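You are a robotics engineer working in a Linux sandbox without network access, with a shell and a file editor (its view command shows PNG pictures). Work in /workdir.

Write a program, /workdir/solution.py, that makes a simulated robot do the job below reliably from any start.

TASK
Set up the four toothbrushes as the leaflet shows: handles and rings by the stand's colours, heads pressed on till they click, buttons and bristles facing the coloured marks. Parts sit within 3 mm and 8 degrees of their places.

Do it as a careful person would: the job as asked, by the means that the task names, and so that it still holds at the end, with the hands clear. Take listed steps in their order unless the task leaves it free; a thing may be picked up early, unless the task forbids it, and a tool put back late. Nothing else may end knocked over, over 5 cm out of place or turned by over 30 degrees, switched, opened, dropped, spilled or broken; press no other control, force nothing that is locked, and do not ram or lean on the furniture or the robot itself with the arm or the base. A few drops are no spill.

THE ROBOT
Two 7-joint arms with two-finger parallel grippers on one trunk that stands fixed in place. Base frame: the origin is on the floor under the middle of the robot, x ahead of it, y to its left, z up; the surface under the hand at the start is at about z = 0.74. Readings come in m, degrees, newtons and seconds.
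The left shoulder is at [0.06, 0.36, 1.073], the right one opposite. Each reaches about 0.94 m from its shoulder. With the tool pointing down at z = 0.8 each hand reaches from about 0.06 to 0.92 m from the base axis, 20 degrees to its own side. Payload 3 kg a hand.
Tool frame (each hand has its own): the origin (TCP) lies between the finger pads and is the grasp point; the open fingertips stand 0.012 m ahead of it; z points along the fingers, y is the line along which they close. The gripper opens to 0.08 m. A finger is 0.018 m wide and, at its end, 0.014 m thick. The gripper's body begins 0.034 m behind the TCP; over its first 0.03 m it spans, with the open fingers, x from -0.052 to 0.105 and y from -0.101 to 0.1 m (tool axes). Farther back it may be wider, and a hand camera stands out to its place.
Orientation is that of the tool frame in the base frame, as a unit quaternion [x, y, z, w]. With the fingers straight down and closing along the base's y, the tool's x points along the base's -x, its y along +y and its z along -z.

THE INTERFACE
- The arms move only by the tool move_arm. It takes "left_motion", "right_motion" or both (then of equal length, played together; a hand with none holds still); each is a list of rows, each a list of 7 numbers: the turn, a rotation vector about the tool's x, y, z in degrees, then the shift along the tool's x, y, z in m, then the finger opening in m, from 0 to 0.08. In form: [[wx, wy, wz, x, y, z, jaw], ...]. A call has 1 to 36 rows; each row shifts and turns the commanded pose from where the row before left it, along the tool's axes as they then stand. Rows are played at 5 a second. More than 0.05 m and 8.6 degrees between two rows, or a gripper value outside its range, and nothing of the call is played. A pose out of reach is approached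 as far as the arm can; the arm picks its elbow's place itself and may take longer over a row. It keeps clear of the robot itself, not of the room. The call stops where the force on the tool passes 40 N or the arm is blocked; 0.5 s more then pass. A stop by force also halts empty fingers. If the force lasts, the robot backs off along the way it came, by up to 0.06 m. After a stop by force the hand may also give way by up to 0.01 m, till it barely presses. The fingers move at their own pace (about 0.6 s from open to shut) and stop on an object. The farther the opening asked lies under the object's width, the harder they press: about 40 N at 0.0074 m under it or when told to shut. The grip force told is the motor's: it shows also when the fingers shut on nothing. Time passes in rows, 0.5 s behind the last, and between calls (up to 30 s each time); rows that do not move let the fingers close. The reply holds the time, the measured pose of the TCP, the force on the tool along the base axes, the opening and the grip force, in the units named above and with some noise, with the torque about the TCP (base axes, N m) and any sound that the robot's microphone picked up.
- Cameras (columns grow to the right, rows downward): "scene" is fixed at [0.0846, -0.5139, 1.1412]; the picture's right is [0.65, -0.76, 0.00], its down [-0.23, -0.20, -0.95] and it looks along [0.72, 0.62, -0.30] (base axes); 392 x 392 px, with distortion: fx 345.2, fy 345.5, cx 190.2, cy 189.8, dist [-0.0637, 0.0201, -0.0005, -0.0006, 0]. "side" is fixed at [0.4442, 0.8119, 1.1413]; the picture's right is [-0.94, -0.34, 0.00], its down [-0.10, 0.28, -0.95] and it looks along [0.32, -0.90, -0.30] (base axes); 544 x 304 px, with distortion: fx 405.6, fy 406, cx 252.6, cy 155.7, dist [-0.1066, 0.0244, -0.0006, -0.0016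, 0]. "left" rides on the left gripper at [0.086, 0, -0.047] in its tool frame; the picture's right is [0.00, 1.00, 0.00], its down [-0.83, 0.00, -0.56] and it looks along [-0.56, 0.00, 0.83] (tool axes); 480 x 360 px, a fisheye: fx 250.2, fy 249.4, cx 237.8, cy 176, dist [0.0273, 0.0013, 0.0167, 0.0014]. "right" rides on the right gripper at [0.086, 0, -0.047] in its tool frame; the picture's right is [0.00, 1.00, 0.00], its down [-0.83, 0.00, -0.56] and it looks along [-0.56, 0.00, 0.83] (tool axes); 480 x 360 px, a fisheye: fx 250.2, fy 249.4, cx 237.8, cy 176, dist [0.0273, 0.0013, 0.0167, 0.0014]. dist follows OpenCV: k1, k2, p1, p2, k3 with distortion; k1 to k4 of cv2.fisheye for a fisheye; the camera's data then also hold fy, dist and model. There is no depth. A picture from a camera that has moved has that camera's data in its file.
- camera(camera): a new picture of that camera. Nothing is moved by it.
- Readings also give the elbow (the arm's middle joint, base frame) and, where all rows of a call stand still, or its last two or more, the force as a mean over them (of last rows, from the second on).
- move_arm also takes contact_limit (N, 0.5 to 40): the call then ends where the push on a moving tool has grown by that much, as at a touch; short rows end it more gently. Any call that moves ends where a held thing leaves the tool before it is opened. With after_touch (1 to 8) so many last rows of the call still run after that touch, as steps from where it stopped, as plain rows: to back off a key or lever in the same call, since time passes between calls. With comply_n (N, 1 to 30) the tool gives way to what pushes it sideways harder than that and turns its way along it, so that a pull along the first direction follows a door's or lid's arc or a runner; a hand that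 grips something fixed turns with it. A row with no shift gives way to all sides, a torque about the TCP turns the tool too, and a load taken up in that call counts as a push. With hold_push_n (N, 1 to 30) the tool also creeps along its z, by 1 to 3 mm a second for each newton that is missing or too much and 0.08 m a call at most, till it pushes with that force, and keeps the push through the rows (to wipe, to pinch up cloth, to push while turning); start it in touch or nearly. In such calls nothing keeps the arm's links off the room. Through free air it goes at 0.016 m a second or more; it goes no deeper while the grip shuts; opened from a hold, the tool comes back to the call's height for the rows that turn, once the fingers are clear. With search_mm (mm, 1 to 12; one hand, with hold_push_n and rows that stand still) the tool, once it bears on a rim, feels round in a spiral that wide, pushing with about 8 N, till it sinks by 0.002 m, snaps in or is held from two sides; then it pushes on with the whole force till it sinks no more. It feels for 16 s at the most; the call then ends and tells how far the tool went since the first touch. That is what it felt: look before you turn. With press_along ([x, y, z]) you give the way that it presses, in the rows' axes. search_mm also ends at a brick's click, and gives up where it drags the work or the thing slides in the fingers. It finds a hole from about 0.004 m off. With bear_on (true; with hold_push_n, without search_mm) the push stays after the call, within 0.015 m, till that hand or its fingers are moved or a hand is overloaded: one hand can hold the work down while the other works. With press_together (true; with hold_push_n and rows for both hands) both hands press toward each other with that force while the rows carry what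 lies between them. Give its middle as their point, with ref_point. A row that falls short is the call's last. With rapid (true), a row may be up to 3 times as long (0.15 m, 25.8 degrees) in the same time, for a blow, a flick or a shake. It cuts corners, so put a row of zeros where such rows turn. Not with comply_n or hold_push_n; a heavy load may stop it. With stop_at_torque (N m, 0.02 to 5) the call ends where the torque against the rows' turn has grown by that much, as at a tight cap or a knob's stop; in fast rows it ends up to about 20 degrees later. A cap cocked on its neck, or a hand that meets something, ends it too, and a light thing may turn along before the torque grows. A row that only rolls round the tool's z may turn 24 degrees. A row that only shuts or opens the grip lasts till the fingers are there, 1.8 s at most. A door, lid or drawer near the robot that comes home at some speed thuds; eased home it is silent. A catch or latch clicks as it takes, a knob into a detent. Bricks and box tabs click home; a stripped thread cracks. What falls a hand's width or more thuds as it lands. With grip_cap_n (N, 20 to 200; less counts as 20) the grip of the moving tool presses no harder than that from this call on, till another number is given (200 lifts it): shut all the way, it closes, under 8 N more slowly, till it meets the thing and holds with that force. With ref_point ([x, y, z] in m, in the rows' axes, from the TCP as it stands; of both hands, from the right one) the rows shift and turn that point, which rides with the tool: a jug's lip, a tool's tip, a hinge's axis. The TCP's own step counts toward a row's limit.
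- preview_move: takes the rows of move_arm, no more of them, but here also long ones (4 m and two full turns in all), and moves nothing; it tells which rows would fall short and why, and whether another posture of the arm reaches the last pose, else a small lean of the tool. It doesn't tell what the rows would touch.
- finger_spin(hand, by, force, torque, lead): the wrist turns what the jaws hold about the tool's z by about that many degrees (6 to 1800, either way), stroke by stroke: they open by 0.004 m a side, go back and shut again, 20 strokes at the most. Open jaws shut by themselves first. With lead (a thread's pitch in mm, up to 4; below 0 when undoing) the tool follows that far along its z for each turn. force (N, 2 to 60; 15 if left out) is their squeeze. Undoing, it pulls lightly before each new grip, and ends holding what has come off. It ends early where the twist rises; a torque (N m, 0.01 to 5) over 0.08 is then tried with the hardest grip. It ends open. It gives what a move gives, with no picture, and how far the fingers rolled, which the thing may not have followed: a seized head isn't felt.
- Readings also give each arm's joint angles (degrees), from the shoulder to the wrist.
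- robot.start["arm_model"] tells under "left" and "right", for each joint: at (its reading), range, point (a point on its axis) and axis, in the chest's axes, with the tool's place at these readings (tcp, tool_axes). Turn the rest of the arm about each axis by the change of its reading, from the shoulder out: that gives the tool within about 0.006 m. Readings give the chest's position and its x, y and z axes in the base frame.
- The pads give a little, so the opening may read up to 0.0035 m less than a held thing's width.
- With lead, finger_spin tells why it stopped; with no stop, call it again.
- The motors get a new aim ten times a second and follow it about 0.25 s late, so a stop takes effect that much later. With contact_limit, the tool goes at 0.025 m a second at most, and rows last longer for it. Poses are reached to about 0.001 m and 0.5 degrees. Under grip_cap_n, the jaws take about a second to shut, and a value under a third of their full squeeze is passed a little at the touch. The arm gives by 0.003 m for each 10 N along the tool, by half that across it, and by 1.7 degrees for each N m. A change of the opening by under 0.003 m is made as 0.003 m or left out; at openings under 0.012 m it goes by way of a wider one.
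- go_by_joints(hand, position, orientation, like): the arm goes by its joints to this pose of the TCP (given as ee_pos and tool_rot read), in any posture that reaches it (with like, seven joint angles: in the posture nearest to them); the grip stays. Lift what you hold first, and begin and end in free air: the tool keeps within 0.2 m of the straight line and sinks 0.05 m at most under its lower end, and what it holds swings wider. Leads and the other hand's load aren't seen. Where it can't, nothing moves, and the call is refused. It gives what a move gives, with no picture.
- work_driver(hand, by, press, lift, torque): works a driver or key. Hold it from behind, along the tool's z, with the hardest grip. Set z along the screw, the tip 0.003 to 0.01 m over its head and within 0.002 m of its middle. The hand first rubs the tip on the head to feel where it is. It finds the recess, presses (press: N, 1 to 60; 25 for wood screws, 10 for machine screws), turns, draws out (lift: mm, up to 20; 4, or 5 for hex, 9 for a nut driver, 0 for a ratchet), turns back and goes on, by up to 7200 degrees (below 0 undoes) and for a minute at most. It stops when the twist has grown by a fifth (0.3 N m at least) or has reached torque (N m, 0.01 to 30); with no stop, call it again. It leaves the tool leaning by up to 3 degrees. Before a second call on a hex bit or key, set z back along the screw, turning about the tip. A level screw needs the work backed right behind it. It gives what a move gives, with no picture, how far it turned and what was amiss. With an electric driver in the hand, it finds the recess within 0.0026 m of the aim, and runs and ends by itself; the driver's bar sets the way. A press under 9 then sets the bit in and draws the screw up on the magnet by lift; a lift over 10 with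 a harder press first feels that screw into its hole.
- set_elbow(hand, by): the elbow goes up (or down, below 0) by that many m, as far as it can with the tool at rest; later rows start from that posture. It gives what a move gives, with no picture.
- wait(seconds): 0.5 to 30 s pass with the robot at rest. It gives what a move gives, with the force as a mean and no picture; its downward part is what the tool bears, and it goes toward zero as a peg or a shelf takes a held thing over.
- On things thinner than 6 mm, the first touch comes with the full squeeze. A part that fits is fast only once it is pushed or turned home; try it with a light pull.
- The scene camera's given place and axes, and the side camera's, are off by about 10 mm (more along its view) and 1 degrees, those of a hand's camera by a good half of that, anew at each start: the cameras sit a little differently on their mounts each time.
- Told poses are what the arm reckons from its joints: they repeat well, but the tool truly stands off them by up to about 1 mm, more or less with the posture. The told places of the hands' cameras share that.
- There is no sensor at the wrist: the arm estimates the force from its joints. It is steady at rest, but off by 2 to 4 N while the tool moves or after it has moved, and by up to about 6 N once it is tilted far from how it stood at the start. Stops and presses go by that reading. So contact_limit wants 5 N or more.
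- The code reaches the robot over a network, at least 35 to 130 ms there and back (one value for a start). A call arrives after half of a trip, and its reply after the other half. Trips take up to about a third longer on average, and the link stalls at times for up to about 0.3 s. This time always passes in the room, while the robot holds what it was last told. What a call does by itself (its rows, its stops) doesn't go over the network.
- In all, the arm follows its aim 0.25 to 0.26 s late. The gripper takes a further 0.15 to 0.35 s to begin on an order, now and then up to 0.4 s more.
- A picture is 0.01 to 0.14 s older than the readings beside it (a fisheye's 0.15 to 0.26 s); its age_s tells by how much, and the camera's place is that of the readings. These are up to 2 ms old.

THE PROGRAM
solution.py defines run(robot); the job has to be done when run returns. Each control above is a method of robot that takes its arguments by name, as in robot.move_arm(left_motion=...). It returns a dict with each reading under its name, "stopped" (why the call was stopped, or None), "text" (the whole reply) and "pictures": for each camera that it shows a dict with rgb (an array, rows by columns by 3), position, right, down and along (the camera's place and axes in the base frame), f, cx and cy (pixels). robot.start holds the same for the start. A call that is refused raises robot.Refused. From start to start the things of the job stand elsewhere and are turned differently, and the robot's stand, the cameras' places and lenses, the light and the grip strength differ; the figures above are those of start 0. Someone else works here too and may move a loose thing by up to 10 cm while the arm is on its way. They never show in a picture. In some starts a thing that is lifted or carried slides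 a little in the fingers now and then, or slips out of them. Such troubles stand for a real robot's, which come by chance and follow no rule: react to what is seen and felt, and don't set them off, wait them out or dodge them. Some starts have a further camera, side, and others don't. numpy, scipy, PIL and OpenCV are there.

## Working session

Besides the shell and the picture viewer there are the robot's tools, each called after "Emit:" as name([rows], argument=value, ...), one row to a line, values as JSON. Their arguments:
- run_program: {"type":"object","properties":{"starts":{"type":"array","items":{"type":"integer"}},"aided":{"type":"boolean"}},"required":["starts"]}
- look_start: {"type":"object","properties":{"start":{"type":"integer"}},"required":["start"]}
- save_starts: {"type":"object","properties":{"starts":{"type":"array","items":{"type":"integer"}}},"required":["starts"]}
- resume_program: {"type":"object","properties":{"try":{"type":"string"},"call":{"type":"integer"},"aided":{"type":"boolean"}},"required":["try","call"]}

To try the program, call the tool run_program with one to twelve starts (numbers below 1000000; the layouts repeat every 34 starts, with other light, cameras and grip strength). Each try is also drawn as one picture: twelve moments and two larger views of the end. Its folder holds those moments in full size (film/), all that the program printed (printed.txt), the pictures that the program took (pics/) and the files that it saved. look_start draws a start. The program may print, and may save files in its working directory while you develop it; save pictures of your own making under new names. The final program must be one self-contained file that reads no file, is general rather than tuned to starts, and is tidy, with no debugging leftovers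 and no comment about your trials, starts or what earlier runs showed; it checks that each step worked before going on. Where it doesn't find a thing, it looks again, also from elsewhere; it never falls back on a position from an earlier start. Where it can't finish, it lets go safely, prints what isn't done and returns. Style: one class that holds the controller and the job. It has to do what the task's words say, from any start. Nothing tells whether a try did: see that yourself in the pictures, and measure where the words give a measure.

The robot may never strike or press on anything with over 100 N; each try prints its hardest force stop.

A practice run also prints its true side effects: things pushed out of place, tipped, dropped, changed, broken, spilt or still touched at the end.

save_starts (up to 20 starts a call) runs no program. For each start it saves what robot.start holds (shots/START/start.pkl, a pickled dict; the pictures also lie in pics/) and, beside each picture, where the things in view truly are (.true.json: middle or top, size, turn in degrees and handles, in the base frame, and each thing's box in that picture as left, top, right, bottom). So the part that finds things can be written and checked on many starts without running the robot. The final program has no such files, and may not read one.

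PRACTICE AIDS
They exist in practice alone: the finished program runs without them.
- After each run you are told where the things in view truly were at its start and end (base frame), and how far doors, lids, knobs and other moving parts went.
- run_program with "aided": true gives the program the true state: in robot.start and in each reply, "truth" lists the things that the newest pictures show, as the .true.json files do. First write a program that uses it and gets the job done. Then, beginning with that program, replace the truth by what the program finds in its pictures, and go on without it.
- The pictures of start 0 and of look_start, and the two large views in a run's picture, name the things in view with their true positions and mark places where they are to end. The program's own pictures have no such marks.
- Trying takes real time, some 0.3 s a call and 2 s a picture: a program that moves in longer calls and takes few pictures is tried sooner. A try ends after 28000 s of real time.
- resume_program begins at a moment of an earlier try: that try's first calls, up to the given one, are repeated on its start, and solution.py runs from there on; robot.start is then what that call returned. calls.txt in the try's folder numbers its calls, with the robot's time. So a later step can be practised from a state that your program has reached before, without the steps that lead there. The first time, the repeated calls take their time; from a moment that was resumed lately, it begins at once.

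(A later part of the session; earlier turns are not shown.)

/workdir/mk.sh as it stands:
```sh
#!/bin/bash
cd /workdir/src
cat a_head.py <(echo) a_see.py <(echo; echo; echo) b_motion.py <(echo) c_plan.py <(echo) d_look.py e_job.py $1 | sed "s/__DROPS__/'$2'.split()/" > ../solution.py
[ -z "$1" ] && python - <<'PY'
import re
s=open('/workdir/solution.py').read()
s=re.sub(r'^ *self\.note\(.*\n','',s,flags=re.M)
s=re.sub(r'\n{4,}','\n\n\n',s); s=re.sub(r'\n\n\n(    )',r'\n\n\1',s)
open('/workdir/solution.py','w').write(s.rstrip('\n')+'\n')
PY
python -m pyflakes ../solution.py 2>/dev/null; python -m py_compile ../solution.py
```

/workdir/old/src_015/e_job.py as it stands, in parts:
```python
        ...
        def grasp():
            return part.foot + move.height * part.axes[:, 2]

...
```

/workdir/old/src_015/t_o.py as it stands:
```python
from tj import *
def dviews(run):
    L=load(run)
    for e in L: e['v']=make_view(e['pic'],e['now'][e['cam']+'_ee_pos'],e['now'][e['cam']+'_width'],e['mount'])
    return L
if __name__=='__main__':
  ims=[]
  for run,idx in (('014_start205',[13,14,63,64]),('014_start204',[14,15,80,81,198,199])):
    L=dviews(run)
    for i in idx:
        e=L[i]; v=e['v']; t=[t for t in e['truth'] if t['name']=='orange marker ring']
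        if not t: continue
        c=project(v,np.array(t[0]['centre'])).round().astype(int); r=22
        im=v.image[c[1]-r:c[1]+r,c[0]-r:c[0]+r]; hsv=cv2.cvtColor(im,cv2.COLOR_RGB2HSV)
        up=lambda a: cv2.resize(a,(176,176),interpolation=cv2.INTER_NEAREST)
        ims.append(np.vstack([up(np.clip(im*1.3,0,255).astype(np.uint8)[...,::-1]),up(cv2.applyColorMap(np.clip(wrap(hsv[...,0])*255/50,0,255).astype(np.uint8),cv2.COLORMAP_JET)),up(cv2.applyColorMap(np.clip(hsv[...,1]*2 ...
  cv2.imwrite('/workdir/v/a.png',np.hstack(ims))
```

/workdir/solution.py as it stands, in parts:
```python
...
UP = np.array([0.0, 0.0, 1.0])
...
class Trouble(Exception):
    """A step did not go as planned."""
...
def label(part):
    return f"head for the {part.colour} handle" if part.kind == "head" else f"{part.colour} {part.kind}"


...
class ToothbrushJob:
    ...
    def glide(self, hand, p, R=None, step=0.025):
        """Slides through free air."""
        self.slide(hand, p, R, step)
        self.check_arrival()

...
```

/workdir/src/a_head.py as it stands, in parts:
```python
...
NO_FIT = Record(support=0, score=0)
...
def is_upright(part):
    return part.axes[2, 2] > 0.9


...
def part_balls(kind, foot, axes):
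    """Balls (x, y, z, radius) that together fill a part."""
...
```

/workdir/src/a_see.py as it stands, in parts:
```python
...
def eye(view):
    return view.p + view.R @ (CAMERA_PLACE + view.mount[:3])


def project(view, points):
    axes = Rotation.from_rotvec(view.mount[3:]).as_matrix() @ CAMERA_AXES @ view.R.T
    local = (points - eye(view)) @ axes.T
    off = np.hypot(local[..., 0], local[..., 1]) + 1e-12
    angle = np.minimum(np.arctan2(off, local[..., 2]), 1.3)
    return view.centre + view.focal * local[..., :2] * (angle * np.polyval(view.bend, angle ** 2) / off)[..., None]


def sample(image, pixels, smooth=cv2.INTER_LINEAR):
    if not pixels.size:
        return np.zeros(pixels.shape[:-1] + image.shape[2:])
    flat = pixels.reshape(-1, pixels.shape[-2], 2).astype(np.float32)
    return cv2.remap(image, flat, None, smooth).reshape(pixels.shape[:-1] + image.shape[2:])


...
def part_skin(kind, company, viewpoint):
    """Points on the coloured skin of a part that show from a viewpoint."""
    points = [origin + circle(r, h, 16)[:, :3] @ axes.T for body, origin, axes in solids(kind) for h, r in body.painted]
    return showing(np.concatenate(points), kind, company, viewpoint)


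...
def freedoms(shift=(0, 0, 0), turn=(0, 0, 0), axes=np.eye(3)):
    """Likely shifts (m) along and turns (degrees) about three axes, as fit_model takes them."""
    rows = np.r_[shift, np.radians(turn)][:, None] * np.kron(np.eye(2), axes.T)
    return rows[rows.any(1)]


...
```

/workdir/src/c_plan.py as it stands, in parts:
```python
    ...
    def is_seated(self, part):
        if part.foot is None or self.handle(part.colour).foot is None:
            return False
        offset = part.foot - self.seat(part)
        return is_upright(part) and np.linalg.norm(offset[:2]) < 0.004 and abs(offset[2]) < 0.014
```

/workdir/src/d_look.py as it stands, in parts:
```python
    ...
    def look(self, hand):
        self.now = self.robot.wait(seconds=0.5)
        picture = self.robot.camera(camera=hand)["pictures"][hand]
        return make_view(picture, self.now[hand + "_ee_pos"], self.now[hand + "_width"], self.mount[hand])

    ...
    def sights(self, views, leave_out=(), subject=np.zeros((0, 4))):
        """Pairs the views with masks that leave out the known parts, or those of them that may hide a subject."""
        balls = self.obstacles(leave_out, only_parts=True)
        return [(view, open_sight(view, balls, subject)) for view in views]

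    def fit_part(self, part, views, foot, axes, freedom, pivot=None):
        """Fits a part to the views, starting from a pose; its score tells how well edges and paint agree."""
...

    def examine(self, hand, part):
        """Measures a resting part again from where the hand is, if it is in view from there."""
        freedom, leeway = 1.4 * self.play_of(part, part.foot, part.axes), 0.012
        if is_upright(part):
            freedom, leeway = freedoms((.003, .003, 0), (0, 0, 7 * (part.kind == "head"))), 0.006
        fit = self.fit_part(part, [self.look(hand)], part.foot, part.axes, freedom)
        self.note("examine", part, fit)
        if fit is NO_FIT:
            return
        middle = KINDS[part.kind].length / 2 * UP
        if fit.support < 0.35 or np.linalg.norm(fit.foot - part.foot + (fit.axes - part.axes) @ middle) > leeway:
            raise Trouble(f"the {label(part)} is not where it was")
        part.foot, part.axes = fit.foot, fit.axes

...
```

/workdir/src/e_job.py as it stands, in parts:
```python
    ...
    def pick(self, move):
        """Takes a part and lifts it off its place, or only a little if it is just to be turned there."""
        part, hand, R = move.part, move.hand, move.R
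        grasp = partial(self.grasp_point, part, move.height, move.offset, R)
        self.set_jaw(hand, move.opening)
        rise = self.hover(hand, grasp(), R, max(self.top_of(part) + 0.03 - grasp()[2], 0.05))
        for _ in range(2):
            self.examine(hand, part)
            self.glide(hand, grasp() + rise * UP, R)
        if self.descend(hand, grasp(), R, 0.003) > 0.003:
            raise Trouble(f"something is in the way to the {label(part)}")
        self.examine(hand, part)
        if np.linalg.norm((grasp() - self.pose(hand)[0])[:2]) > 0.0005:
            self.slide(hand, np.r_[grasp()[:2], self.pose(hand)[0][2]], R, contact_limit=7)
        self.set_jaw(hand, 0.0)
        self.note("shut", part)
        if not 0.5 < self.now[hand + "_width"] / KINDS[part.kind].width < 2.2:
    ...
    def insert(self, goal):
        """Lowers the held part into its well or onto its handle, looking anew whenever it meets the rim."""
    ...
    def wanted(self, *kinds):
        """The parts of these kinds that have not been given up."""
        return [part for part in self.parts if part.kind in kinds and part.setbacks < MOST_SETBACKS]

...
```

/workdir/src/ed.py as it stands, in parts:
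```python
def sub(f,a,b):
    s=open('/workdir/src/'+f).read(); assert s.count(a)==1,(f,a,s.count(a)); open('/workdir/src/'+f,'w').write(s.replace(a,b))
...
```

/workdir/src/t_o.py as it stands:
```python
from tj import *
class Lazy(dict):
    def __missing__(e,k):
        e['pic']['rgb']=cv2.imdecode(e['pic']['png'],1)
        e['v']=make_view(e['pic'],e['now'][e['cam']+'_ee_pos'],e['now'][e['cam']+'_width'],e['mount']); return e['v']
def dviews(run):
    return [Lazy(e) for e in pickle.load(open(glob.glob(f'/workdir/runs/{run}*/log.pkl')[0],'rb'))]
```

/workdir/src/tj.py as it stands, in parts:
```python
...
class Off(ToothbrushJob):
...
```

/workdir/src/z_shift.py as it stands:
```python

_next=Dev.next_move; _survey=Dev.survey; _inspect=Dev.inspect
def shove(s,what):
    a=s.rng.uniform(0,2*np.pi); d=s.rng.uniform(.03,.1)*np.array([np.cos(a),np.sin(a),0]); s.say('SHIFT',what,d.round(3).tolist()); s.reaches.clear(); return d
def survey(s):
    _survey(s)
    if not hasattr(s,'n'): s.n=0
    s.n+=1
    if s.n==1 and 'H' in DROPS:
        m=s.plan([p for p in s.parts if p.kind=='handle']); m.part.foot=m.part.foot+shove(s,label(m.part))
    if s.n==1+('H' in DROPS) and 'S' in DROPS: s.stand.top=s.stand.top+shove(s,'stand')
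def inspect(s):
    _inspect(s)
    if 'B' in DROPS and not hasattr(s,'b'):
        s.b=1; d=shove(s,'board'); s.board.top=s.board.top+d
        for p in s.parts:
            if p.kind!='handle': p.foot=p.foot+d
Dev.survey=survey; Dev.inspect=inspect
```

```bash
cd /workdir; grep -n "SHIFT\|well\|TROUBLE\|MOVE\|SURVEY\|setdown\|letgo\|!!\|hold" runs/027_start232/dev.txt | cut -c1-190 | head -40; echo; sed -n 26,48p runs/027_start235/dev.txt | cut -c1-190
```

```text
27: 148 SURVEY 
28: 148 SHIFT blue handle [0.015 0.085 0.0]
29: 148 MOVE orange handle left tilt 40 az -15 h 0.1330 turn -5 seat  [0.81 0.176 0.74]
34: 186   29 hold sup 0.87 d [0.5 0.5 0.2] rot  err [-0.5 -0.2 0.1] yaw-0 
35: 192   30 hold sup 0.86 d [-0.2 0.2 0.0] rot  err [0.3 0.6 0.3] yaw-1 
36: 192   30 well ('sup 0.99' [0.7 1.3 0.0])
37: 194   31 hold sup 0.91 d [0.2 0.2 -0.1] rot  err [0.6 0.0 0.2] yaw-0 
39: 201   32 hold sup 0.91 d [0.5 -0.3 0.0] rot  err [0.3 0.6 -0.3] yaw-0 
41: 206 MOVE pink handle left tilt 40 az -39 h 0.1330 turn -2 seat  [0.701 0.282 0.74]
46: 234   37 hold sup 0.80 d [-0.2 0.9 0.2] rot  err [0.2 0.5 0.2] yaw-0 
47: 242   38 hold sup 0.83 d [-1.6 1.7 -0.2] rot [0.8 0.7 -0.0] err [-0.4 0.5 0.3] yaw-0 TILT 1 
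48: 242   38 well ('sup 0.98' [-0.1 -0.4 0.0])
49: 244   39 hold sup 0.90 d [0.2 0.1 0.0] rot  err [0.5 0.1 -0.2] yaw+0 
51: 251   40 hold sup 0.86 d [1.3 -0.7 -0.1] rot [-0.4 -0.6 0.0] err [-0.0 -0.1 -0.8] yaw+0 
53: 256 MOVE green handle left tilt 40 az -20 h 0.1330 turn 60 spare inplace [0.879 0.298 0.74]
58: 274   45 hold sup 0.82 d [0.1 -0.2 0.1] rot  err [-0.3 0.6 -0.3] yaw+4 
60: 283 MOVE green handle left tilt 40 az -20 h 0.1330 turn 5 seat  [0.879 0.297 0.74]
65: 305   50 hold sup 0.89 d [-0.3 -0.7 0.2] rot [-0.4 0.2 0.0] err [-0.4 0.5 -0.2] yaw+5 
66: 312   51 hold sup 0.85 d [0.0 -0.6 -0.0] rot  err [0.4 0.5 0.6] yaw+5 
67: 312   51 well ('sup 0.98' [0.5 0.0 0.0])
68: 314   52 hold sup 0.87 d [-0.0 -0.1 -0.1] rot  err [0.1 0.3 0.5] yaw+5 
70: 321   53 hold sup 0.88 d [-0.2 0.6 -0.0] rot  err [0.1 0.5 -0.5] yaw+5 
72: 326 MOVE blue handle left tilt 40 az -39 h 0.1330 turn -2 seat  [0.736 0.252 0.74]
74: 336 TROUBLE the blue handle is not where it was
95: 411 SURVEY gha:[0.1 -0.4 0.0]/-4 pha:[-0.3 -0.7 0.0]/1 oha:[-0.8 -0.3 0.0]/-0
96: 411 SHIFT stand [-0.051 -0.054 0.0]
97: 411 MOVE orange handle right tilt 40 az 40 h 0.1330 turn 0 seat  [0.784 -0.089 0.748]
102: 435   69 hold sup 0.74 d [-0.9 0.4 0.4] rot [0.2 0.4 -0.0] err [-0.2 -0.8 0.8] yaw-1 
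103: 440   70 hold sup 0.76 d [0.0 0.4 -0.1] rot  err [-0.6 -0.6 0.4] yaw-1 TILT 1 
104: 440   70 well None
105: 440 TROUBLE the stand is not where it was
106: 440   setdown [0.576 0.004 0.74] up 1.00 cost 0.5
107: 453   71 hold sup 0.65 d [-0.3 0.5 0.4] rot  err [-0.7 -0.9 1.2] yaw-1 TILT 1 
108: 455   72 hold sup 0.65 d [-0.0 -0.2 -0.0] rot  err [-0.6 -1.1 0.9] yaw-1 TILT 1 
109: 460   letgo [0.5767 0.0041 0.7415] up 1.00 z 0.8738 F [0.2 0.7 -0.2] w 0.0249
128: 540 SURVEY gha:[0.0 -0.2 0.0]/-4 pha:[-0.2 -0.5 0.0]/0
129: 540 MOVE green handle left tilt 40 az -40 h 0.1330 turn 4 seat inplace [0.785 0.027 0.748]
134: 566   86 hold sup 0.88 d [0.9 0.0 -0.1] rot [-0.0 -0.4 0.0] err [0.7 0.2 0.2] yaw+1 
136: 573 MOVE orange handle right tilt 40 az 70 h 0.1330 turn -120 spare  [0.577 0.003 0.74]
141: 598   91 hold sup 0.75 d [-0.9 -0.3 0.1] rot [0.0 0.3 -0.0] err [-0.1 -0.6 -0.0] yaw-5 

  91   15 locate orange head 12 0.75 [0.714 -0.24 0.754] sup 0.75 hd -150 up 1.00
  91 SURVEY 
  91 SHIFT orange handle [-0.051 -0.032 0.0]
  91 MOVE green handle left tilt 40 az -24 h 0.1330 turn 14 seat  [0.746 0.386 0.74]
 114   16 examine sup 0.78 d [1.4 -0.4 0.0] rot  err [0.5 0.6 -0.5] yaw-1 
 116   17 examine sup 0.75 d [-0.4 0.2 0.0] rot  err [0.1 0.8 -0.5] yaw-1 
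 124   18 examine sup 0.74 d [0.0 -0.0 0.0] rot  err [0.1 0.8 -0.5] yaw-1 
 127    shut z 0.8734 F [-0.4 0.5 1.6] w 0.0248 q [-46 45 38 115 -38 -4 -189]
 130   19 hold sup 0.81 d [0.4 0.2 0.9] rot  err [0.7 0.5 0.9] yaw-0 
 141   20 hold sup 0.84 d [0.1 -0.1 0.0] rot  err [-0.3 0.2 -0.8] yaw+0 
 141   20 well ('sup 0.98' [-0.1 -0.5 0.0])
 144   21 hold sup 0.87 d [-0.0 0.1 -0.1] rot  err [0.8 0.1 -1.0] yaw+0 
 150    down [0.0 0.0 0.0] -0.5 z 0.8801 F [-0.3 0.8 2.3] w 0.0248 q [34 56 -15 78 0 9 -159]
 151   22 hold sup 0.89 d [0.5 -0.0 0.1] rot  err [0.8 0.9 -0.9] yaw-1 
 156   23 examine sup 0.75 d [0.5 0.2 0.0] rot  err [0.1 0.7 -0.5] yaw-1 
 156 MOVE pink handle left tilt 40 az -1 h 0.1330 turn 17 seat  [0.81 0.351 0.74]
 163   24 examine sup 0.76 d [1.2 -0.5 0.0] rot  err [0.4 0.0 -0.5] yaw+0 
 166   25 examine sup 0.81 d [-0.1 -0.2 0.0] rot  err [0.3 -0.2 -0.5] yaw+0 
 175   26 examine sup 0.83 d [0.1 0.3 0.0] rot  err [0.4 0.1 -0.5] yaw+0 
 177    shut z 0.8731 F [1.2 1.4 2.1] w 0.0249 q [0 42 0 105 -7 -7 -174]
 180   27 hold sup 0.80 d [0.3 -0.7 0.0] rot [-0.4 -0.1 0.0] err [0.5 0.6 -0.3] yaw+1 
 182    !! stopped in row 2 (left hand): the held thing left the tool; the commanded pose is now the measured one
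 183 TROUBLE the pink handle has slipped out of the fingers
```

View /workdir/runs/027_start232/film.png

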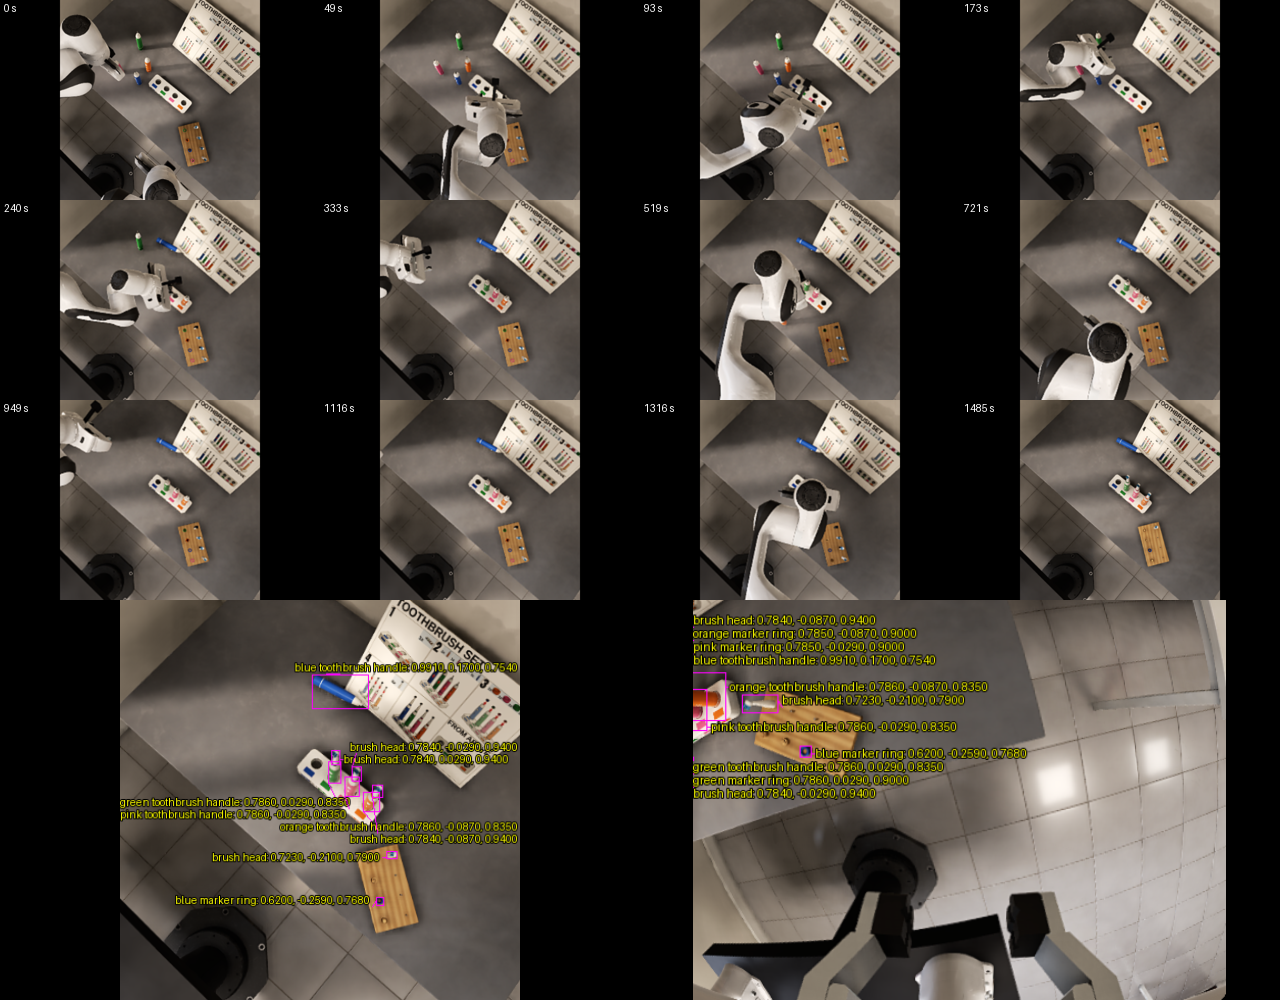

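```bash
cd /workdir; ./mk.sh; cd src; cat > t_nb.py <<'EOF'
from t_o import *
import sys
vals=[]; fake=[]; rng=np.random.default_rng(0); nseen=[0,0]
def test(J,v,h,foot):
    (_,mask),=J.sights([v],[h],part_balls('handle',foot,h.axes))
    px=project(v,foot+part_skin('handle',[],(eye(v)-foot)@h.axes)@h.axes.T)
    return sample(v.paints[h.colour]*mask,px).sum(),sample(mask,px).sum()
for f in sorted(glob.glob('/workdir/runs/0[12]*/log.pkl')):
    run=f.split('/')[-2]
    if run<'015' : continue
    L=dviews(run)
    for i,e in enumerate(L):
        if e['tag'] not in('examine',) or L[i-1]['tag']=='examine' and L[i-2]['tag']!='examine_hold': continue
        st,bo,parts,held=pickle.loads(e['state'])
        J=Off(); J.stand,J.board,J.parts,J.held=st,bo,parts,held
        loose=[p for p in parts if p.kind=='handle' and p.foot is not None and not J.is_seated(p) and is_upright(p)]
        if not loose: continue
        v=e['v']
        for h in loose:
            a,b=test(J,v,h,h.foot); nseen[0]+=1
            if b>=8:
                nseen[1]+=1; vals.append(a/b)
                if a/b<.3: print(run,i,h.colour,round(a/b,2),round(b,1),round(np.linalg.norm(eye(v)-h.foot),2))
                t=rng.uniform(0,6.28); a,b=test(J,v,h,h.foot+rng.uniform(.02,.1)*np.array([np.cos(t),np.sin(t),0]))
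                if b>=8: fake.append(a/b)
        e.pop('v'); e['pic'].pop('rgb')
print(nseen,np.percentile(vals,[0,1,5,25,50,100]),np.percentile(fake,[50,75,85,90,95,100]))
EOF
timeout 570 python t_nb.py
```

```text
015_start205 16 green 0.0 10.0 0.3
015_start205 23 pink 0.0 9.0 0.3
015_start205 30 orange 0.0 9.0 0.3
015_start205 37 blue 0.0 11.0 0.3
015_start206 16 blue 0.0 9.0 0.3
015_start206 23 green 0.0 9.0 0.29
015_start206 30 pink 0.0 9.0 0.29
015_start206 37 orange 0.0 10.0 0.3
015_start207 16 orange 0.0 8.0 0.29
015_start207 23 pink 0.0 8.0 0.29
015_start207 30 green 0.0 9.0 0.29
015_start207 37 blue 0.0 8.0 0.29
015_start208 16 pink 0.0 8.0 0.29
015_start208 23 green 0.0 8.0 0.29
015_start208 30 blue 0.0 9.0 0.29
015_start208 37 orange 0.0 9.0 0.31
015_start209 16 orange 0.0 8.0 0.29
015_start209 23 pink 0.0 9.0 0.3
015_start209 30 green 0.0 9.0 0.3
015_start209 42 blue 0.0 9.0 0.3
015_start210 15 orange 0.0 9.0 0.3
015_start210 22 blue 0.0 12.0 0.3
015_start210 29 pink 0.0 9.0 0.3
015_start210 36 green 0.0 10.0 0.3
015_start210 41 green 0.0 28.0 0.3
015_start210 42 green 0.0 10.0 0.3
015_start211 16 green 0.0 9.0 0.3
015_start211 23 pink 0.0 9.0 0.31
015_start211 30 blue 0.0 9.0 0.3
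015_start212 15 blue 0.0 11.0 0.3
015_start212 22 green 0.0 11.0 0.3
015_start212 29 pink 0.0 11.0 0.3
015_start212 36 orange 0.0 10.0 0.3
016_start207 16 orange 0.0 8.0 0.29
016_start207 24 pink 0.0 8.0 0.29
016_start207 32 green 0.0 8.0 0.29
016_start207 37 green 0.0 8.0 0.29
016_start207 45 blue 0.0 9.0 0.29
016_start208 16 pink 0.0 9.0 0.29
016_start208 24 green 0.0 9.0 0.29
016_start208 32 blue 0.0 9.0 0.29
016_start208 40 orange 0.0 10.0 0.31
016_start211 16 green 0.0 10.0 0.3
016_start211 106 pink 0.0 10.0 0.31
016_start211 114 green 0.0 9.0 0.3
016_start211 122 blue 0.0 9.0 0.3
016_start211 130 orange 0.0 9.0 0.31
017_start213 16 blue 0.0 10.0 0.3
017_start213 24 green 0.0 9.0 0.3
017_start213 32 pink 0.0 9.0 0.3
017_start213 40 orange 0.0 9.0 0.3
017_start214 16 orange 0.0 10.0 0.31
017_start214 24 pink 0.0 10.0 0.31
017_start214 32 green 0.0 10.0 0.31
017_start214 40 blue 0.0 9.0 0.31
017_start215 16 pink 0.0 10.0 0.31
017_start215 24 green 0.0 9.0 0.31
017_start215 32 orange 0.0 10.0 0.29
017_start215 40 blue 0.0 9.0 0.31
017_start216 15 green 0.0 9.0 0.3
017_start216 23 pink 0.0 8.0 0.3
017_start216 31 orange 0.0 9.0 0.3
017_start216 39 blue 0.0 8.0 0.3
019_start217 33 blue 0.0 8.0 0.29
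019_start217 41 green 0.0 8.0 0.29
019_start217 49 pink 0.0 9.0 0.29
019_start217 57 orange 0.0 9.0 0.29
019_start217 78 orange 0.0 10.0 0.29
019_start217 92 orange 0.0 9.0 0.29
019_start217 99 orange 0.0 9.0 0.29
019_start218 15 pink 0.0 12.0 0.3
019_start218 23 green 0.0 8.0 0.3
019_start218 36 blue 0.0 14.0 0.3
019_start218 44 orange 0.0 11.0 0.3
019_start219 16 pink 0.0 8.0 0.3
019_start219 24 green 0.0 15.0 0.3
019_start219 29 green 0.0 8.0 0.3
019_start219 37 blue 0.0 12.0 0.3
019_start219 45 orange 0.0 10.0 0.3
019_start220 18 pink 0.0 14.0 0.29
019_start220 26 green 0.0 12.0 0.29
019_start220 31 green 0.0 10.0 0.29
019_start220 39 blue 0.0 12.0 0.29
019_start220 47 orange 0.0 12.0 0.3
022_start223 16 blue 0.0 9.0 0.3
022_start223 24 green 0.0 10.0 0.3
022_start223 40 orange 0.0 10.0 0.3
022_start223 48 pink 0.0 8.0 0.29
022_start223 111 green 0.0 10.0 0.3
022_start223 119 blue 0.0 10.0 0.3
022_start224 16 pink 0.0 9.0 0.3
022_start224 30 orange 0.0 9.0 0.3
022_start224 38 green 0.0 9.0 0.3
022_start224 46 blue 0.0 9.0 0.3
022_start225 28 green 0.0 13.0 0.31
022_start225 36 pink 0.0 11.0 0.3
022_start225 44 blue 0.0 12.0 0.31
022_start225 52 orange 0.0 12.0 0.31
022_start225 84 orange 0.0 10.0 0.3
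022_start226 16 green 0.0 10.0 0.31
022_start226 16 orange 0.27 16.2 0.37
022_start226 28 blue 0.0 11.0 0.31
022_start226 36 orange 0.0 10.0 0.31
022_start226 44 pink 0.0 10.0 0.31
022_start227 15 pink 0.0 10.0 0.31
022_start227 23 green 0.0 9.0 0.31
022_start227 27 green 0.25 36.0 0.31
022_start227 28 green 0.0 10.0 0.31
022_start227 35 blue 0.08 15.0 0.39
022_start227 36 blue 0.0 9.0 0.31
022_start227 50 blue 0.0 9.0 0.31
022_start227 58 orange 0.0 10.0 0.31
022_start227 72 orange 0.0 10.0 0.31
026_start228 17 blue 0.0 9.0 0.29
026_start228 28 blue 0.0 9.0 0.3
026_start228 45 blue 0.0 9.0 0.29
026_start228 53 green 0.0 9.0 0.29
026_start228 61 pink 0.0 8.0 0.29
026_start228 69 orange 0.0 9.0 0.3
026_start229 16 blue 0.0 9.0 0.3
026_start229 25 blue 0.0 9.0 0.29
026_start229 40 green 0.0 8.0 0.29
026_start229 48 pink 0.0 10.0 0.3
026_start229 56 orange 0.0 9.0 0.3
026_start229 64 blue 0.0 8.0 0.29
026_start230 16 blue 0.0 16.0 0.31
026_start230 16 green 0.0 36.0 0.32
026_start230 23 green 0.0 45.0 0.36
026_start230 24 green 0.0 9.8 0.31
026_start230 35 blue 0.0 11.0 0.31
026_start230 52 orange 0.0 12.0 0.31
026_start230 60 blue 0.0 12.0 0.31
026_start230 77 green 0.0 12.0 0.31
026_start230 85 blue 0.0 11.0 0.31
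026_start230 93 pink 0.0 9.0 0.3
026_start231 16 blue 0.0 9.0 0.3
026_start231 16 pink 0.0 11.0 0.3
026_start231 23 pink 0.0 41.8 0.35
026_start231 28 pink 0.0 43.3 0.35
026_start231 29 green 0.0 14.0 0.3
026_start231 35 green 0.21 36.0 0.3
026_start231 35 pink 0.0 30.9 0.38
026_start231 36 green 0.0 12.0 0.3
026_start231 36 pink 0.0 28.9 0.38
026_start231 43 pink 0.0 36.2 0.37
026_start231 44 pink 0.0 14.0 0.3
026_start231 55 pink 0.0 9.0 0.3
026_start231 77 pink 0.0 10.0 0.31
026_start231 85 orange 0.0 12.0 0.3
027_start230 16 blue 0.0 12.0 0.31
027_start230 16 green 0.0 36.0 0.32
027_start230 23 green 0.0 45.0 0.36
027_start230 24 green 0.0 10.3 0.31
027_start230 35 blue 0.0 12.0 0.31
027_start230 50 blue 0.0 12.0 0.31
027_start230 63 green 0.0 11.0 0.31
027_start230 71 pink 0.0 12.0 0.31
027_start230 79 orange 0.0 11.0 0.31
027_start232 26 blue 0.0 27.0 0.31
027_start232 26 orange 0.01 8.0 0.29
027_start232 33 blue 0.0 23.8 0.48
027_start232 34 blue 0.0 37.0 0.3
027_start232 34 pink 0.0 9.0 0.29
027_start232 42 green 0.0 12.0 0.29
027_start232 46 blue 0.0 22.0 0.35
027_start232 47 green 0.0 8.0 0.29
027_start232 54 blue 0.0 32.1 0.4
027_start232 55 blue 0.0 8.0 0.29
027_start232 66 pink 0.2 41.0 0.3
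027_start232 66 orange 0.0 10.0 0.29
027_start232 88 orange 0.0 10.0 0.29
027_start232 95 orange 0.0 11.0 0.29
027_start233 16 blue 0.0 9.0 0.29
027_start233 25 blue 0.0 9.0 0.29
027_start233 40 blue 0.0 9.0 0.29
027_start233 48 green 0.0 11.0 0.3
027_start233 56 pink 0.0 9.0 0.29
027_start233 64 orange 0.0 10.0 0.3
027_start234 19 blue 0.0 8.0 0.29
027_start234 31 blue 0.0 8.0 0.29
027_start234 49 green 0.0 10.0 0.29
027_start234 57 pink 0.0 8.0 0.29
027_start234 65 orange 0.0 10.0 0.29
027_start234 73 blue 0.0 10.0 0.29
027_start234 79 blue 0.16 38.0 0.3
027_start234 80 blue 0.0 10.0 0.29
027_start235 16 blue 0.21 42.0 0.38
027_start235 16 green 0.0 9.0 0.3
027_start235 16 orange 0.0 45.0 0.35
027_start235 24 pink 0.0 9.0 0.29
027_start235 24 orange 0.08 25.6 0.35
027_start235 38 green 0.0 9.0 0.3
027_start235 53 orange 0.0 9.0 0.3
027_start235 61 pink 0.0 9.0 0.3
027_start235 69 green 0.0 8.0 0.3
027_start235 77 blue 0.0 9.0 0.3
027_start236 16 blue 0.0 9.0 0.29
027_start236 25 blue 0.0 9.0 0.29
027_start236 42 blue 0.0 9.0 0.3
027_start236 55 green 0.0 9.0 0.3
027_start236 63 pink 0.0 9.0 0.29
027_start236 71 orange 0.0 9.0 0.3
[883, 608] [0.     0.     0.     0.     0.7429 0.9983] [0.     0.0003 0.1551 0.2816 0.4074 0.8689]
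```

```bash
cd /workdir/src; cat > t_nb.py <<'EOF'
from t_o import *
import sys
vals=[]; fake=[]; rng=np.random.default_rng(0); n=0
def test(J,v,h,foot):
    f=J.fit_part(h,[v],foot,h.axes,freedoms((.002,.002,0)))
    return f
for f in sorted(glob.glob('/workdir/runs/0[12]*/log.pkl')):
    run=f.split('/')[-2]
    if run<'015' or run>'025': continue
    L=dviews(run)
    for i,e in enumerate(L):
        if e['tag'] not in('examine',) or L[i-1]['tag']=='examine' and L[i-2]['tag']!='examine_hold': continue
        st,bo,parts,held=pickle.loads(e['state'])
        J=Off(); J.stand,J.board,J.parts,J.held=st,bo,parts,held
        loose=[p for p in parts if p.kind=='handle' and p.foot is not None and not J.is_seated(p) and is_upright(p)]
        if not loose: continue
        v=e['v']
        for h in loose:
            f=test(J,v,h,h.foot); n+=1
            if f is not NO_FIT:
                vals.append(f.support)
                if f.support<.5: print(run,i,h.colour,round(f.support,2),round(f.score,2),round(np.linalg.norm(eye(v)-h.foot),2))
                t=rng.uniform(0,6.28); f=test(J,v,h,h.foot+rng.uniform(.02,.1)*np.array([np.cos(t),np.sin(t),0]))
                if f is not NO_FIT: fake.append(f.support)
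        e.pop('v'); e['pic'].pop('rgb')
print(n,len(vals),np.percentile(vals,[0,1,5,25,50,100]),len(fake),np.percentile(fake,[50,75,85,90,95,100]))
EOF
timeout 570 python t_nb.py | tail -40
```

```text
590 318 [0.5314 0.6388 0.6899 0.7789 0.8226 0.9859] 286 [0.119  0.1897 0.2384 0.2971 0.3667 0.5892]
```

```bash
cd /workdir; python - <<'EOF'
import sys; sys.path.insert(0,'src')
from ed import sub, between
sub('d_look.py','''    def examine(self, hand, part):
        """Measures a resting part again from where the hand is, if it is in view from there."""
''','''    def check_bystanders(self, view):
        """Makes sure that the loose handles in a picture stand where they stood, since the ways lead past them."""
        for part in self.wanted("handle"):
            if part.foot is not None and is_upright(part) and not self.is_seated(part):
                fit = self.fit_part(part, [view], part.foot, part.axes, freedoms((.002, .002, 0)))
                if fit is not NO_FIT and fit.support < 0.3:
                    raise Trouble(f"the {label(part)} is not where it was")

    def examine(self, part, view):
        """Measures a resting part again, if the view shows its place."""
''')
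sub('d_look.py','fit = self.fit_part(part, [self.look(hand)], part.foot, part.axes, freedom)','fit = self.fit_part(part, [view], part.foot, part.axes, freedom)')
sub('e_job.py','''            self.examine(hand, part)
            self.glide(hand, grasp() + rise * UP, R)''','''            view = self.look(hand)
            self.examine(part, view)
            self.check_bystanders(view)
            self.glide(hand, grasp() + rise * UP, R)''')
s=open('src/e_job.py').read(); print(s.count('self.examine(hand, part)'))
open('src/e_job.py','w').write(s.replace('self.examine(hand, part)','self.examine(part, self.look(hand))'))
EOF
./mk.sh; python tidy.py; grep -n "examine(" solution.py;  ./mk.sh "z_dev.py z_shift.py" "H"
```

```text
2
unused top: ['__init__']
attrs never read: {'white'}
1400:    def examine(self, part, view):
1493:            self.examine(part, view)
1498:        self.examine(part, self.look(hand))
1556:        self.examine(part, self.look(hand))
```

Emit:
run_program(starts=[232,237,238,239], aided=true)

```text
start 232: the program ran to its end; ended at 828 s after 623 calls; force stops 0; side effects: none; picture: runs/028_start232/film.png
truly, at the start (base frame, m): blue toothbrush handle middle [0.722, 0.168, 0.828], turned -89.0 degrees; blue marker ring middle [0.62, -0.259, 0.768], turned -126.0 degrees; green toothbrush handle middle [0.88, 0.298, 0.828], turned -159.0 degrees; green marker ring middle [0.679, -0.179, 0.768], turned -126.0 degrees; pink toothbrush handle middle [0.702, 0.282, 0.828], turned -88.0 degrees; pink marker ring middle [0.59, -0.3, 0.768], turned -126.0 degrees; orange toothbrush handle middle [0.811, 0.176, 0.828], turned -85.0 degrees; orange marker ring middle [0.649, -0.219, 0.768], turned -126.0 degrees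; brush head middle [0.723, -0.21, 0.79], turned -146.0 degrees; brush head middle [0.693, -0.252, 0.79], turned -111.0 degrees; brush head middle [0.663, -0.291, 0.79], turned -126.0 degrees; brush head middle [0.634, -0.333, 0.79], turned -96.0 degrees; brush head board middle [0.657, -0.256, 0.754], turned -126.0 degrees; toothbrush charging stand middle [0.778, 0.0, 0.755], turned -90.0 degrees
truly, at the end (base frame, m): blue toothbrush handle middle [0.786, 0.087, 0.835], turned -90.0 degrees; blue marker ring middle [0.786, 0.087, 0.9], turned -117.0 degrees; green toothbrush handle middle [0.786, 0.029, 0.835], turned -94.0 degrees; green marker ring middle [0.787, 0.029, 0.9], turned -108.0 degrees; pink toothbrush handle middle [0.786, -0.03, 0.835], turned -90.0 degrees; pink marker ring middle [0.787, -0.03, 0.9], turned -100.0 degrees; orange toothbrush handle middle [0.786, -0.087, 0.835], turned -89.0 degrees; orange marker ring middle [0.786, -0.087, 0.9], turned -82.0 degrees; brush head middle [0.784, 0.087, 0.94], turned -92.0 degrees; brush head middle [0.785, 0.029, 0.941], turned -91.0 degrees; brush head middle [0.785, -0.03, 0.94], turned -90.0 degrees; brush head middle [0.785, -0.086, 0.94], turned -91.0 degrees
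Looking again: the blue handle is not where it was.
All four toothbrushes are set up.
moves 13 ['TROUBLE the blue handle is not where it was']

start 237: the program ran to its end; ended at 897 s after 659 calls; force stops 0; side effects: none; picture: runs/028_start237/film.png
truly, at the start (base frame, m): blue toothbrush handle middle [0.768, 0.334, 0.828], turned -95.0 degrees; blue marker ring middle [0.707, -0.149, 0.768], turned -103.0 degrees; green toothbrush handle middle [0.93, 0.425, 0.828], turned -93.0 degrees; green marker ring middle [0.729, -0.051, 0.768], turned -103.0 degrees; pink toothbrush handle middle [0.761, 0.421, 0.828], turned -100.0 degrees; pink marker ring middle [0.696, -0.198, 0.768], turned -103.0 degrees; orange toothbrush handle middle [0.835, 0.299, 0.828], turned -120.0 degrees; orange marker ring middle [0.718, -0.1, 0.768], turned -103.0 degrees; brush head middle [0.782, -0.063, 0.79], turned -123.0 degrees; brush head middle [0.771, -0.112, 0.79], turned -88.0 degrees; brush head middle [0.76, -0.161, 0.79], turned -103.0 degrees; brush head middle [0.749, -0.21, 0.79], turned -73.0 degrees; brush head board middle [0.74, -0.131, 0.754], turned -103.0 degrees
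truly, at the end (base frame, m): blue toothbrush handle middle [0.887, 0.186, 0.835], turned -92.0 degrees; blue marker ring middle [0.886, 0.187, 0.9], turned -88.0 degrees; green toothbrush handle middle [0.886, 0.129, 0.835], turned -93.0 degrees; green marker ring middle [0.886, 0.129, 0.9], turned -86.0 degrees; pink toothbrush handle middle [0.887, 0.071, 0.835], turned -90.0 degrees; pink marker ring middle [0.887, 0.071, 0.9], turned -87.0 degrees; orange toothbrush handle middle [0.886, 0.012, 0.835], turned -92.0 degrees; orange marker ring middle [0.886, 0.012, 0.9], turned -95.0 degrees; brush head middle [0.885, 0.186, 0.94], turned -89.0 degrees; brush head middle [0.885, 0.129, 0.94], turned -89.0 degrees; brush head middle [0.885, 0.071, 0.94], turned -90.0 degrees; brush head middle [0.884, 0.012, 0.94], turned -86.0 degrees
Looking again: the pink handle is not where it was.
All four toothbrushes are set up.
moves 14 ['TROUBLE the pink handle is not where it was']

start 238: the program ran to its end; ended at 802 s after 628 calls; force stops 0; side effects: none; picture: runs/028_start238/film.png
truly, at the start (base frame, m): blue toothbrush handle middle [0.681, 0.164, 0.828], turned -33.0 degrees; blue marker ring middle [0.695, -0.275, 0.768], turned -100.0 degrees; green toothbrush handle middle [0.697, 0.306, 0.828], turned -131.0 degrees; green marker ring middle [0.713, -0.177, 0.768], turned -100.0 degrees; pink toothbrush handle middle [0.753, 0.385, 0.828], turned -74.0 degrees; pink marker ring middle [0.686, -0.324, 0.768], turned -100.0 degrees; orange toothbrush handle middle [0.754, 0.312, 0.828], turned -130.0 degrees; orange marker ring middle [0.704, -0.226, 0.768], turned -100.0 degrees; brush head middle [0.767, -0.186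, 0.79], turned -120.0 degrees; brush head middle [0.758, -0.236, 0.79], turned -85.0 degrees; brush head middle [0.749, -0.285, 0.79], turned -100.0 degrees; brush head middle [0.74, -0.335, 0.79], turned -70.0 degrees; brush head board middle [0.727, -0.255, 0.754], turned -100.0 degrees; toothbrush charging stand middle [0.778, 0.05, 0.755], turned -90.0 degrees
truly, at the end (base frame, m): blue toothbrush handle middle [0.786, 0.137, 0.835], turned -89.0 degrees; blue marker ring middle [0.786, 0.136, 0.9], turned -64.0 degrees; green toothbrush handle middle [0.786, 0.078, 0.835], turned -92.0 degrees; green marker ring middle [0.786, 0.078, 0.9], turned -88.0 degrees; pink toothbrush handle middle [0.786, 0.021, 0.835], turned -91.0 degrees; pink marker ring middle [0.786, 0.021, 0.9], turned -95.0 degrees; orange toothbrush handle middle [0.786, -0.037, 0.835], turned -90.0 degrees; orange marker ring middle [0.785, -0.037, 0.9], turned -69.0 degrees; brush head middle [0.784, 0.137, 0.94], turned -89.0 degrees; brush head middle [0.784, 0.078, 0.94], turned -92.0 degrees; brush head middle [0.784, 0.021, 0.94], turned -91.0 degrees; brush head middle [0.784, -0.037, 0.94], turned -91.0 degrees
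Looking again: the green handle is not where it was.
All four toothbrushes are set up.
moves 14 ['TROUBLE the green handle is not where it was']

start 239: the program ran to its end; ended at 790 s after 604 calls; force stops 0; side effects: none; picture: runs/028_start239/film.png
truly, at the start (base frame, m): blue toothbrush handle middle [0.793, 0.245, 0.828], turned -66.0 degrees; blue marker ring middle [0.629, -0.364, 0.768], turned -97.0 degrees; green toothbrush handle middle [0.91, 0.197, 0.828], turned -139.0 degrees; green marker ring middle [0.642, -0.264, 0.768], turned -97.0 degrees; pink toothbrush handle middle [0.676, 0.294, 0.828], turned -65.0 degrees; pink marker ring middle [0.623, -0.413, 0.768], turned -97.0 degrees; orange toothbrush handle middle [0.777, 0.158, 0.828], turned -112.0 degrees; orange marker ring middle [0.636, -0.314, 0.768], turned -97.0 degrees; brush head middle [0.696, -0.271, 0.79], turned -117.0 degrees; brush head middle [0.689, -0.321, 0.79], turned -82.0 degrees; brush head middle [0.683, -0.37, 0.79], turned -97.0 degrees; brush head middle [0.677, -0.421, 0.79], turned -67.0 degrees; brush head board middle [0.66, -0.342, 0.754], turned -97.0 degrees; toothbrush charging stand middle [0.778, -0.05, 0.755], turned -90.0 degrees
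truly, at the end (base frame, m): blue toothbrush handle middle [0.786, 0.037, 0.835], turned -89.0 degrees; blue marker ring middle [0.786, 0.037, 0.9], turned -87.0 degrees; green toothbrush handle middle [0.786, -0.021, 0.835], turned -91.0 degrees; green marker ring middle [0.786, -0.022, 0.9], turned -74.0 degrees; pink toothbrush handle middle [0.786, -0.078, 0.835], turned -90.0 degrees; pink marker ring middle [0.786, -0.079, 0.9], turned -92.0 degrees; orange toothbrush handle middle [0.786, -0.137, 0.835], turned -90.0 degrees; orange marker ring middle [0.787, -0.136, 0.9], turned -88.0 degrees; brush head middle [0.784, 0.037, 0.94], turned -91.0 degrees; brush head middle [0.785, -0.021, 0.94], turned -91.0 degrees; brush head middle [0.784, -0.078, 0.94], turned -90.0 degrees; brush head middle [0.785, -0.136, 0.94], turned -90.0 degrees; brush head board middle [0.66, -0.342, 0.754], turned -97.0 degrees
Looking again: the green handle is not where it was.
All four toothbrushes are set up.
moves 13 ['TROUBLE the green handle is not where it was']
```

```bash
cd /workdir; ./mk.sh; cp solution.py old/final_v2.py; ./mk.sh z_dev.py ""
```

```text
(no output)
```

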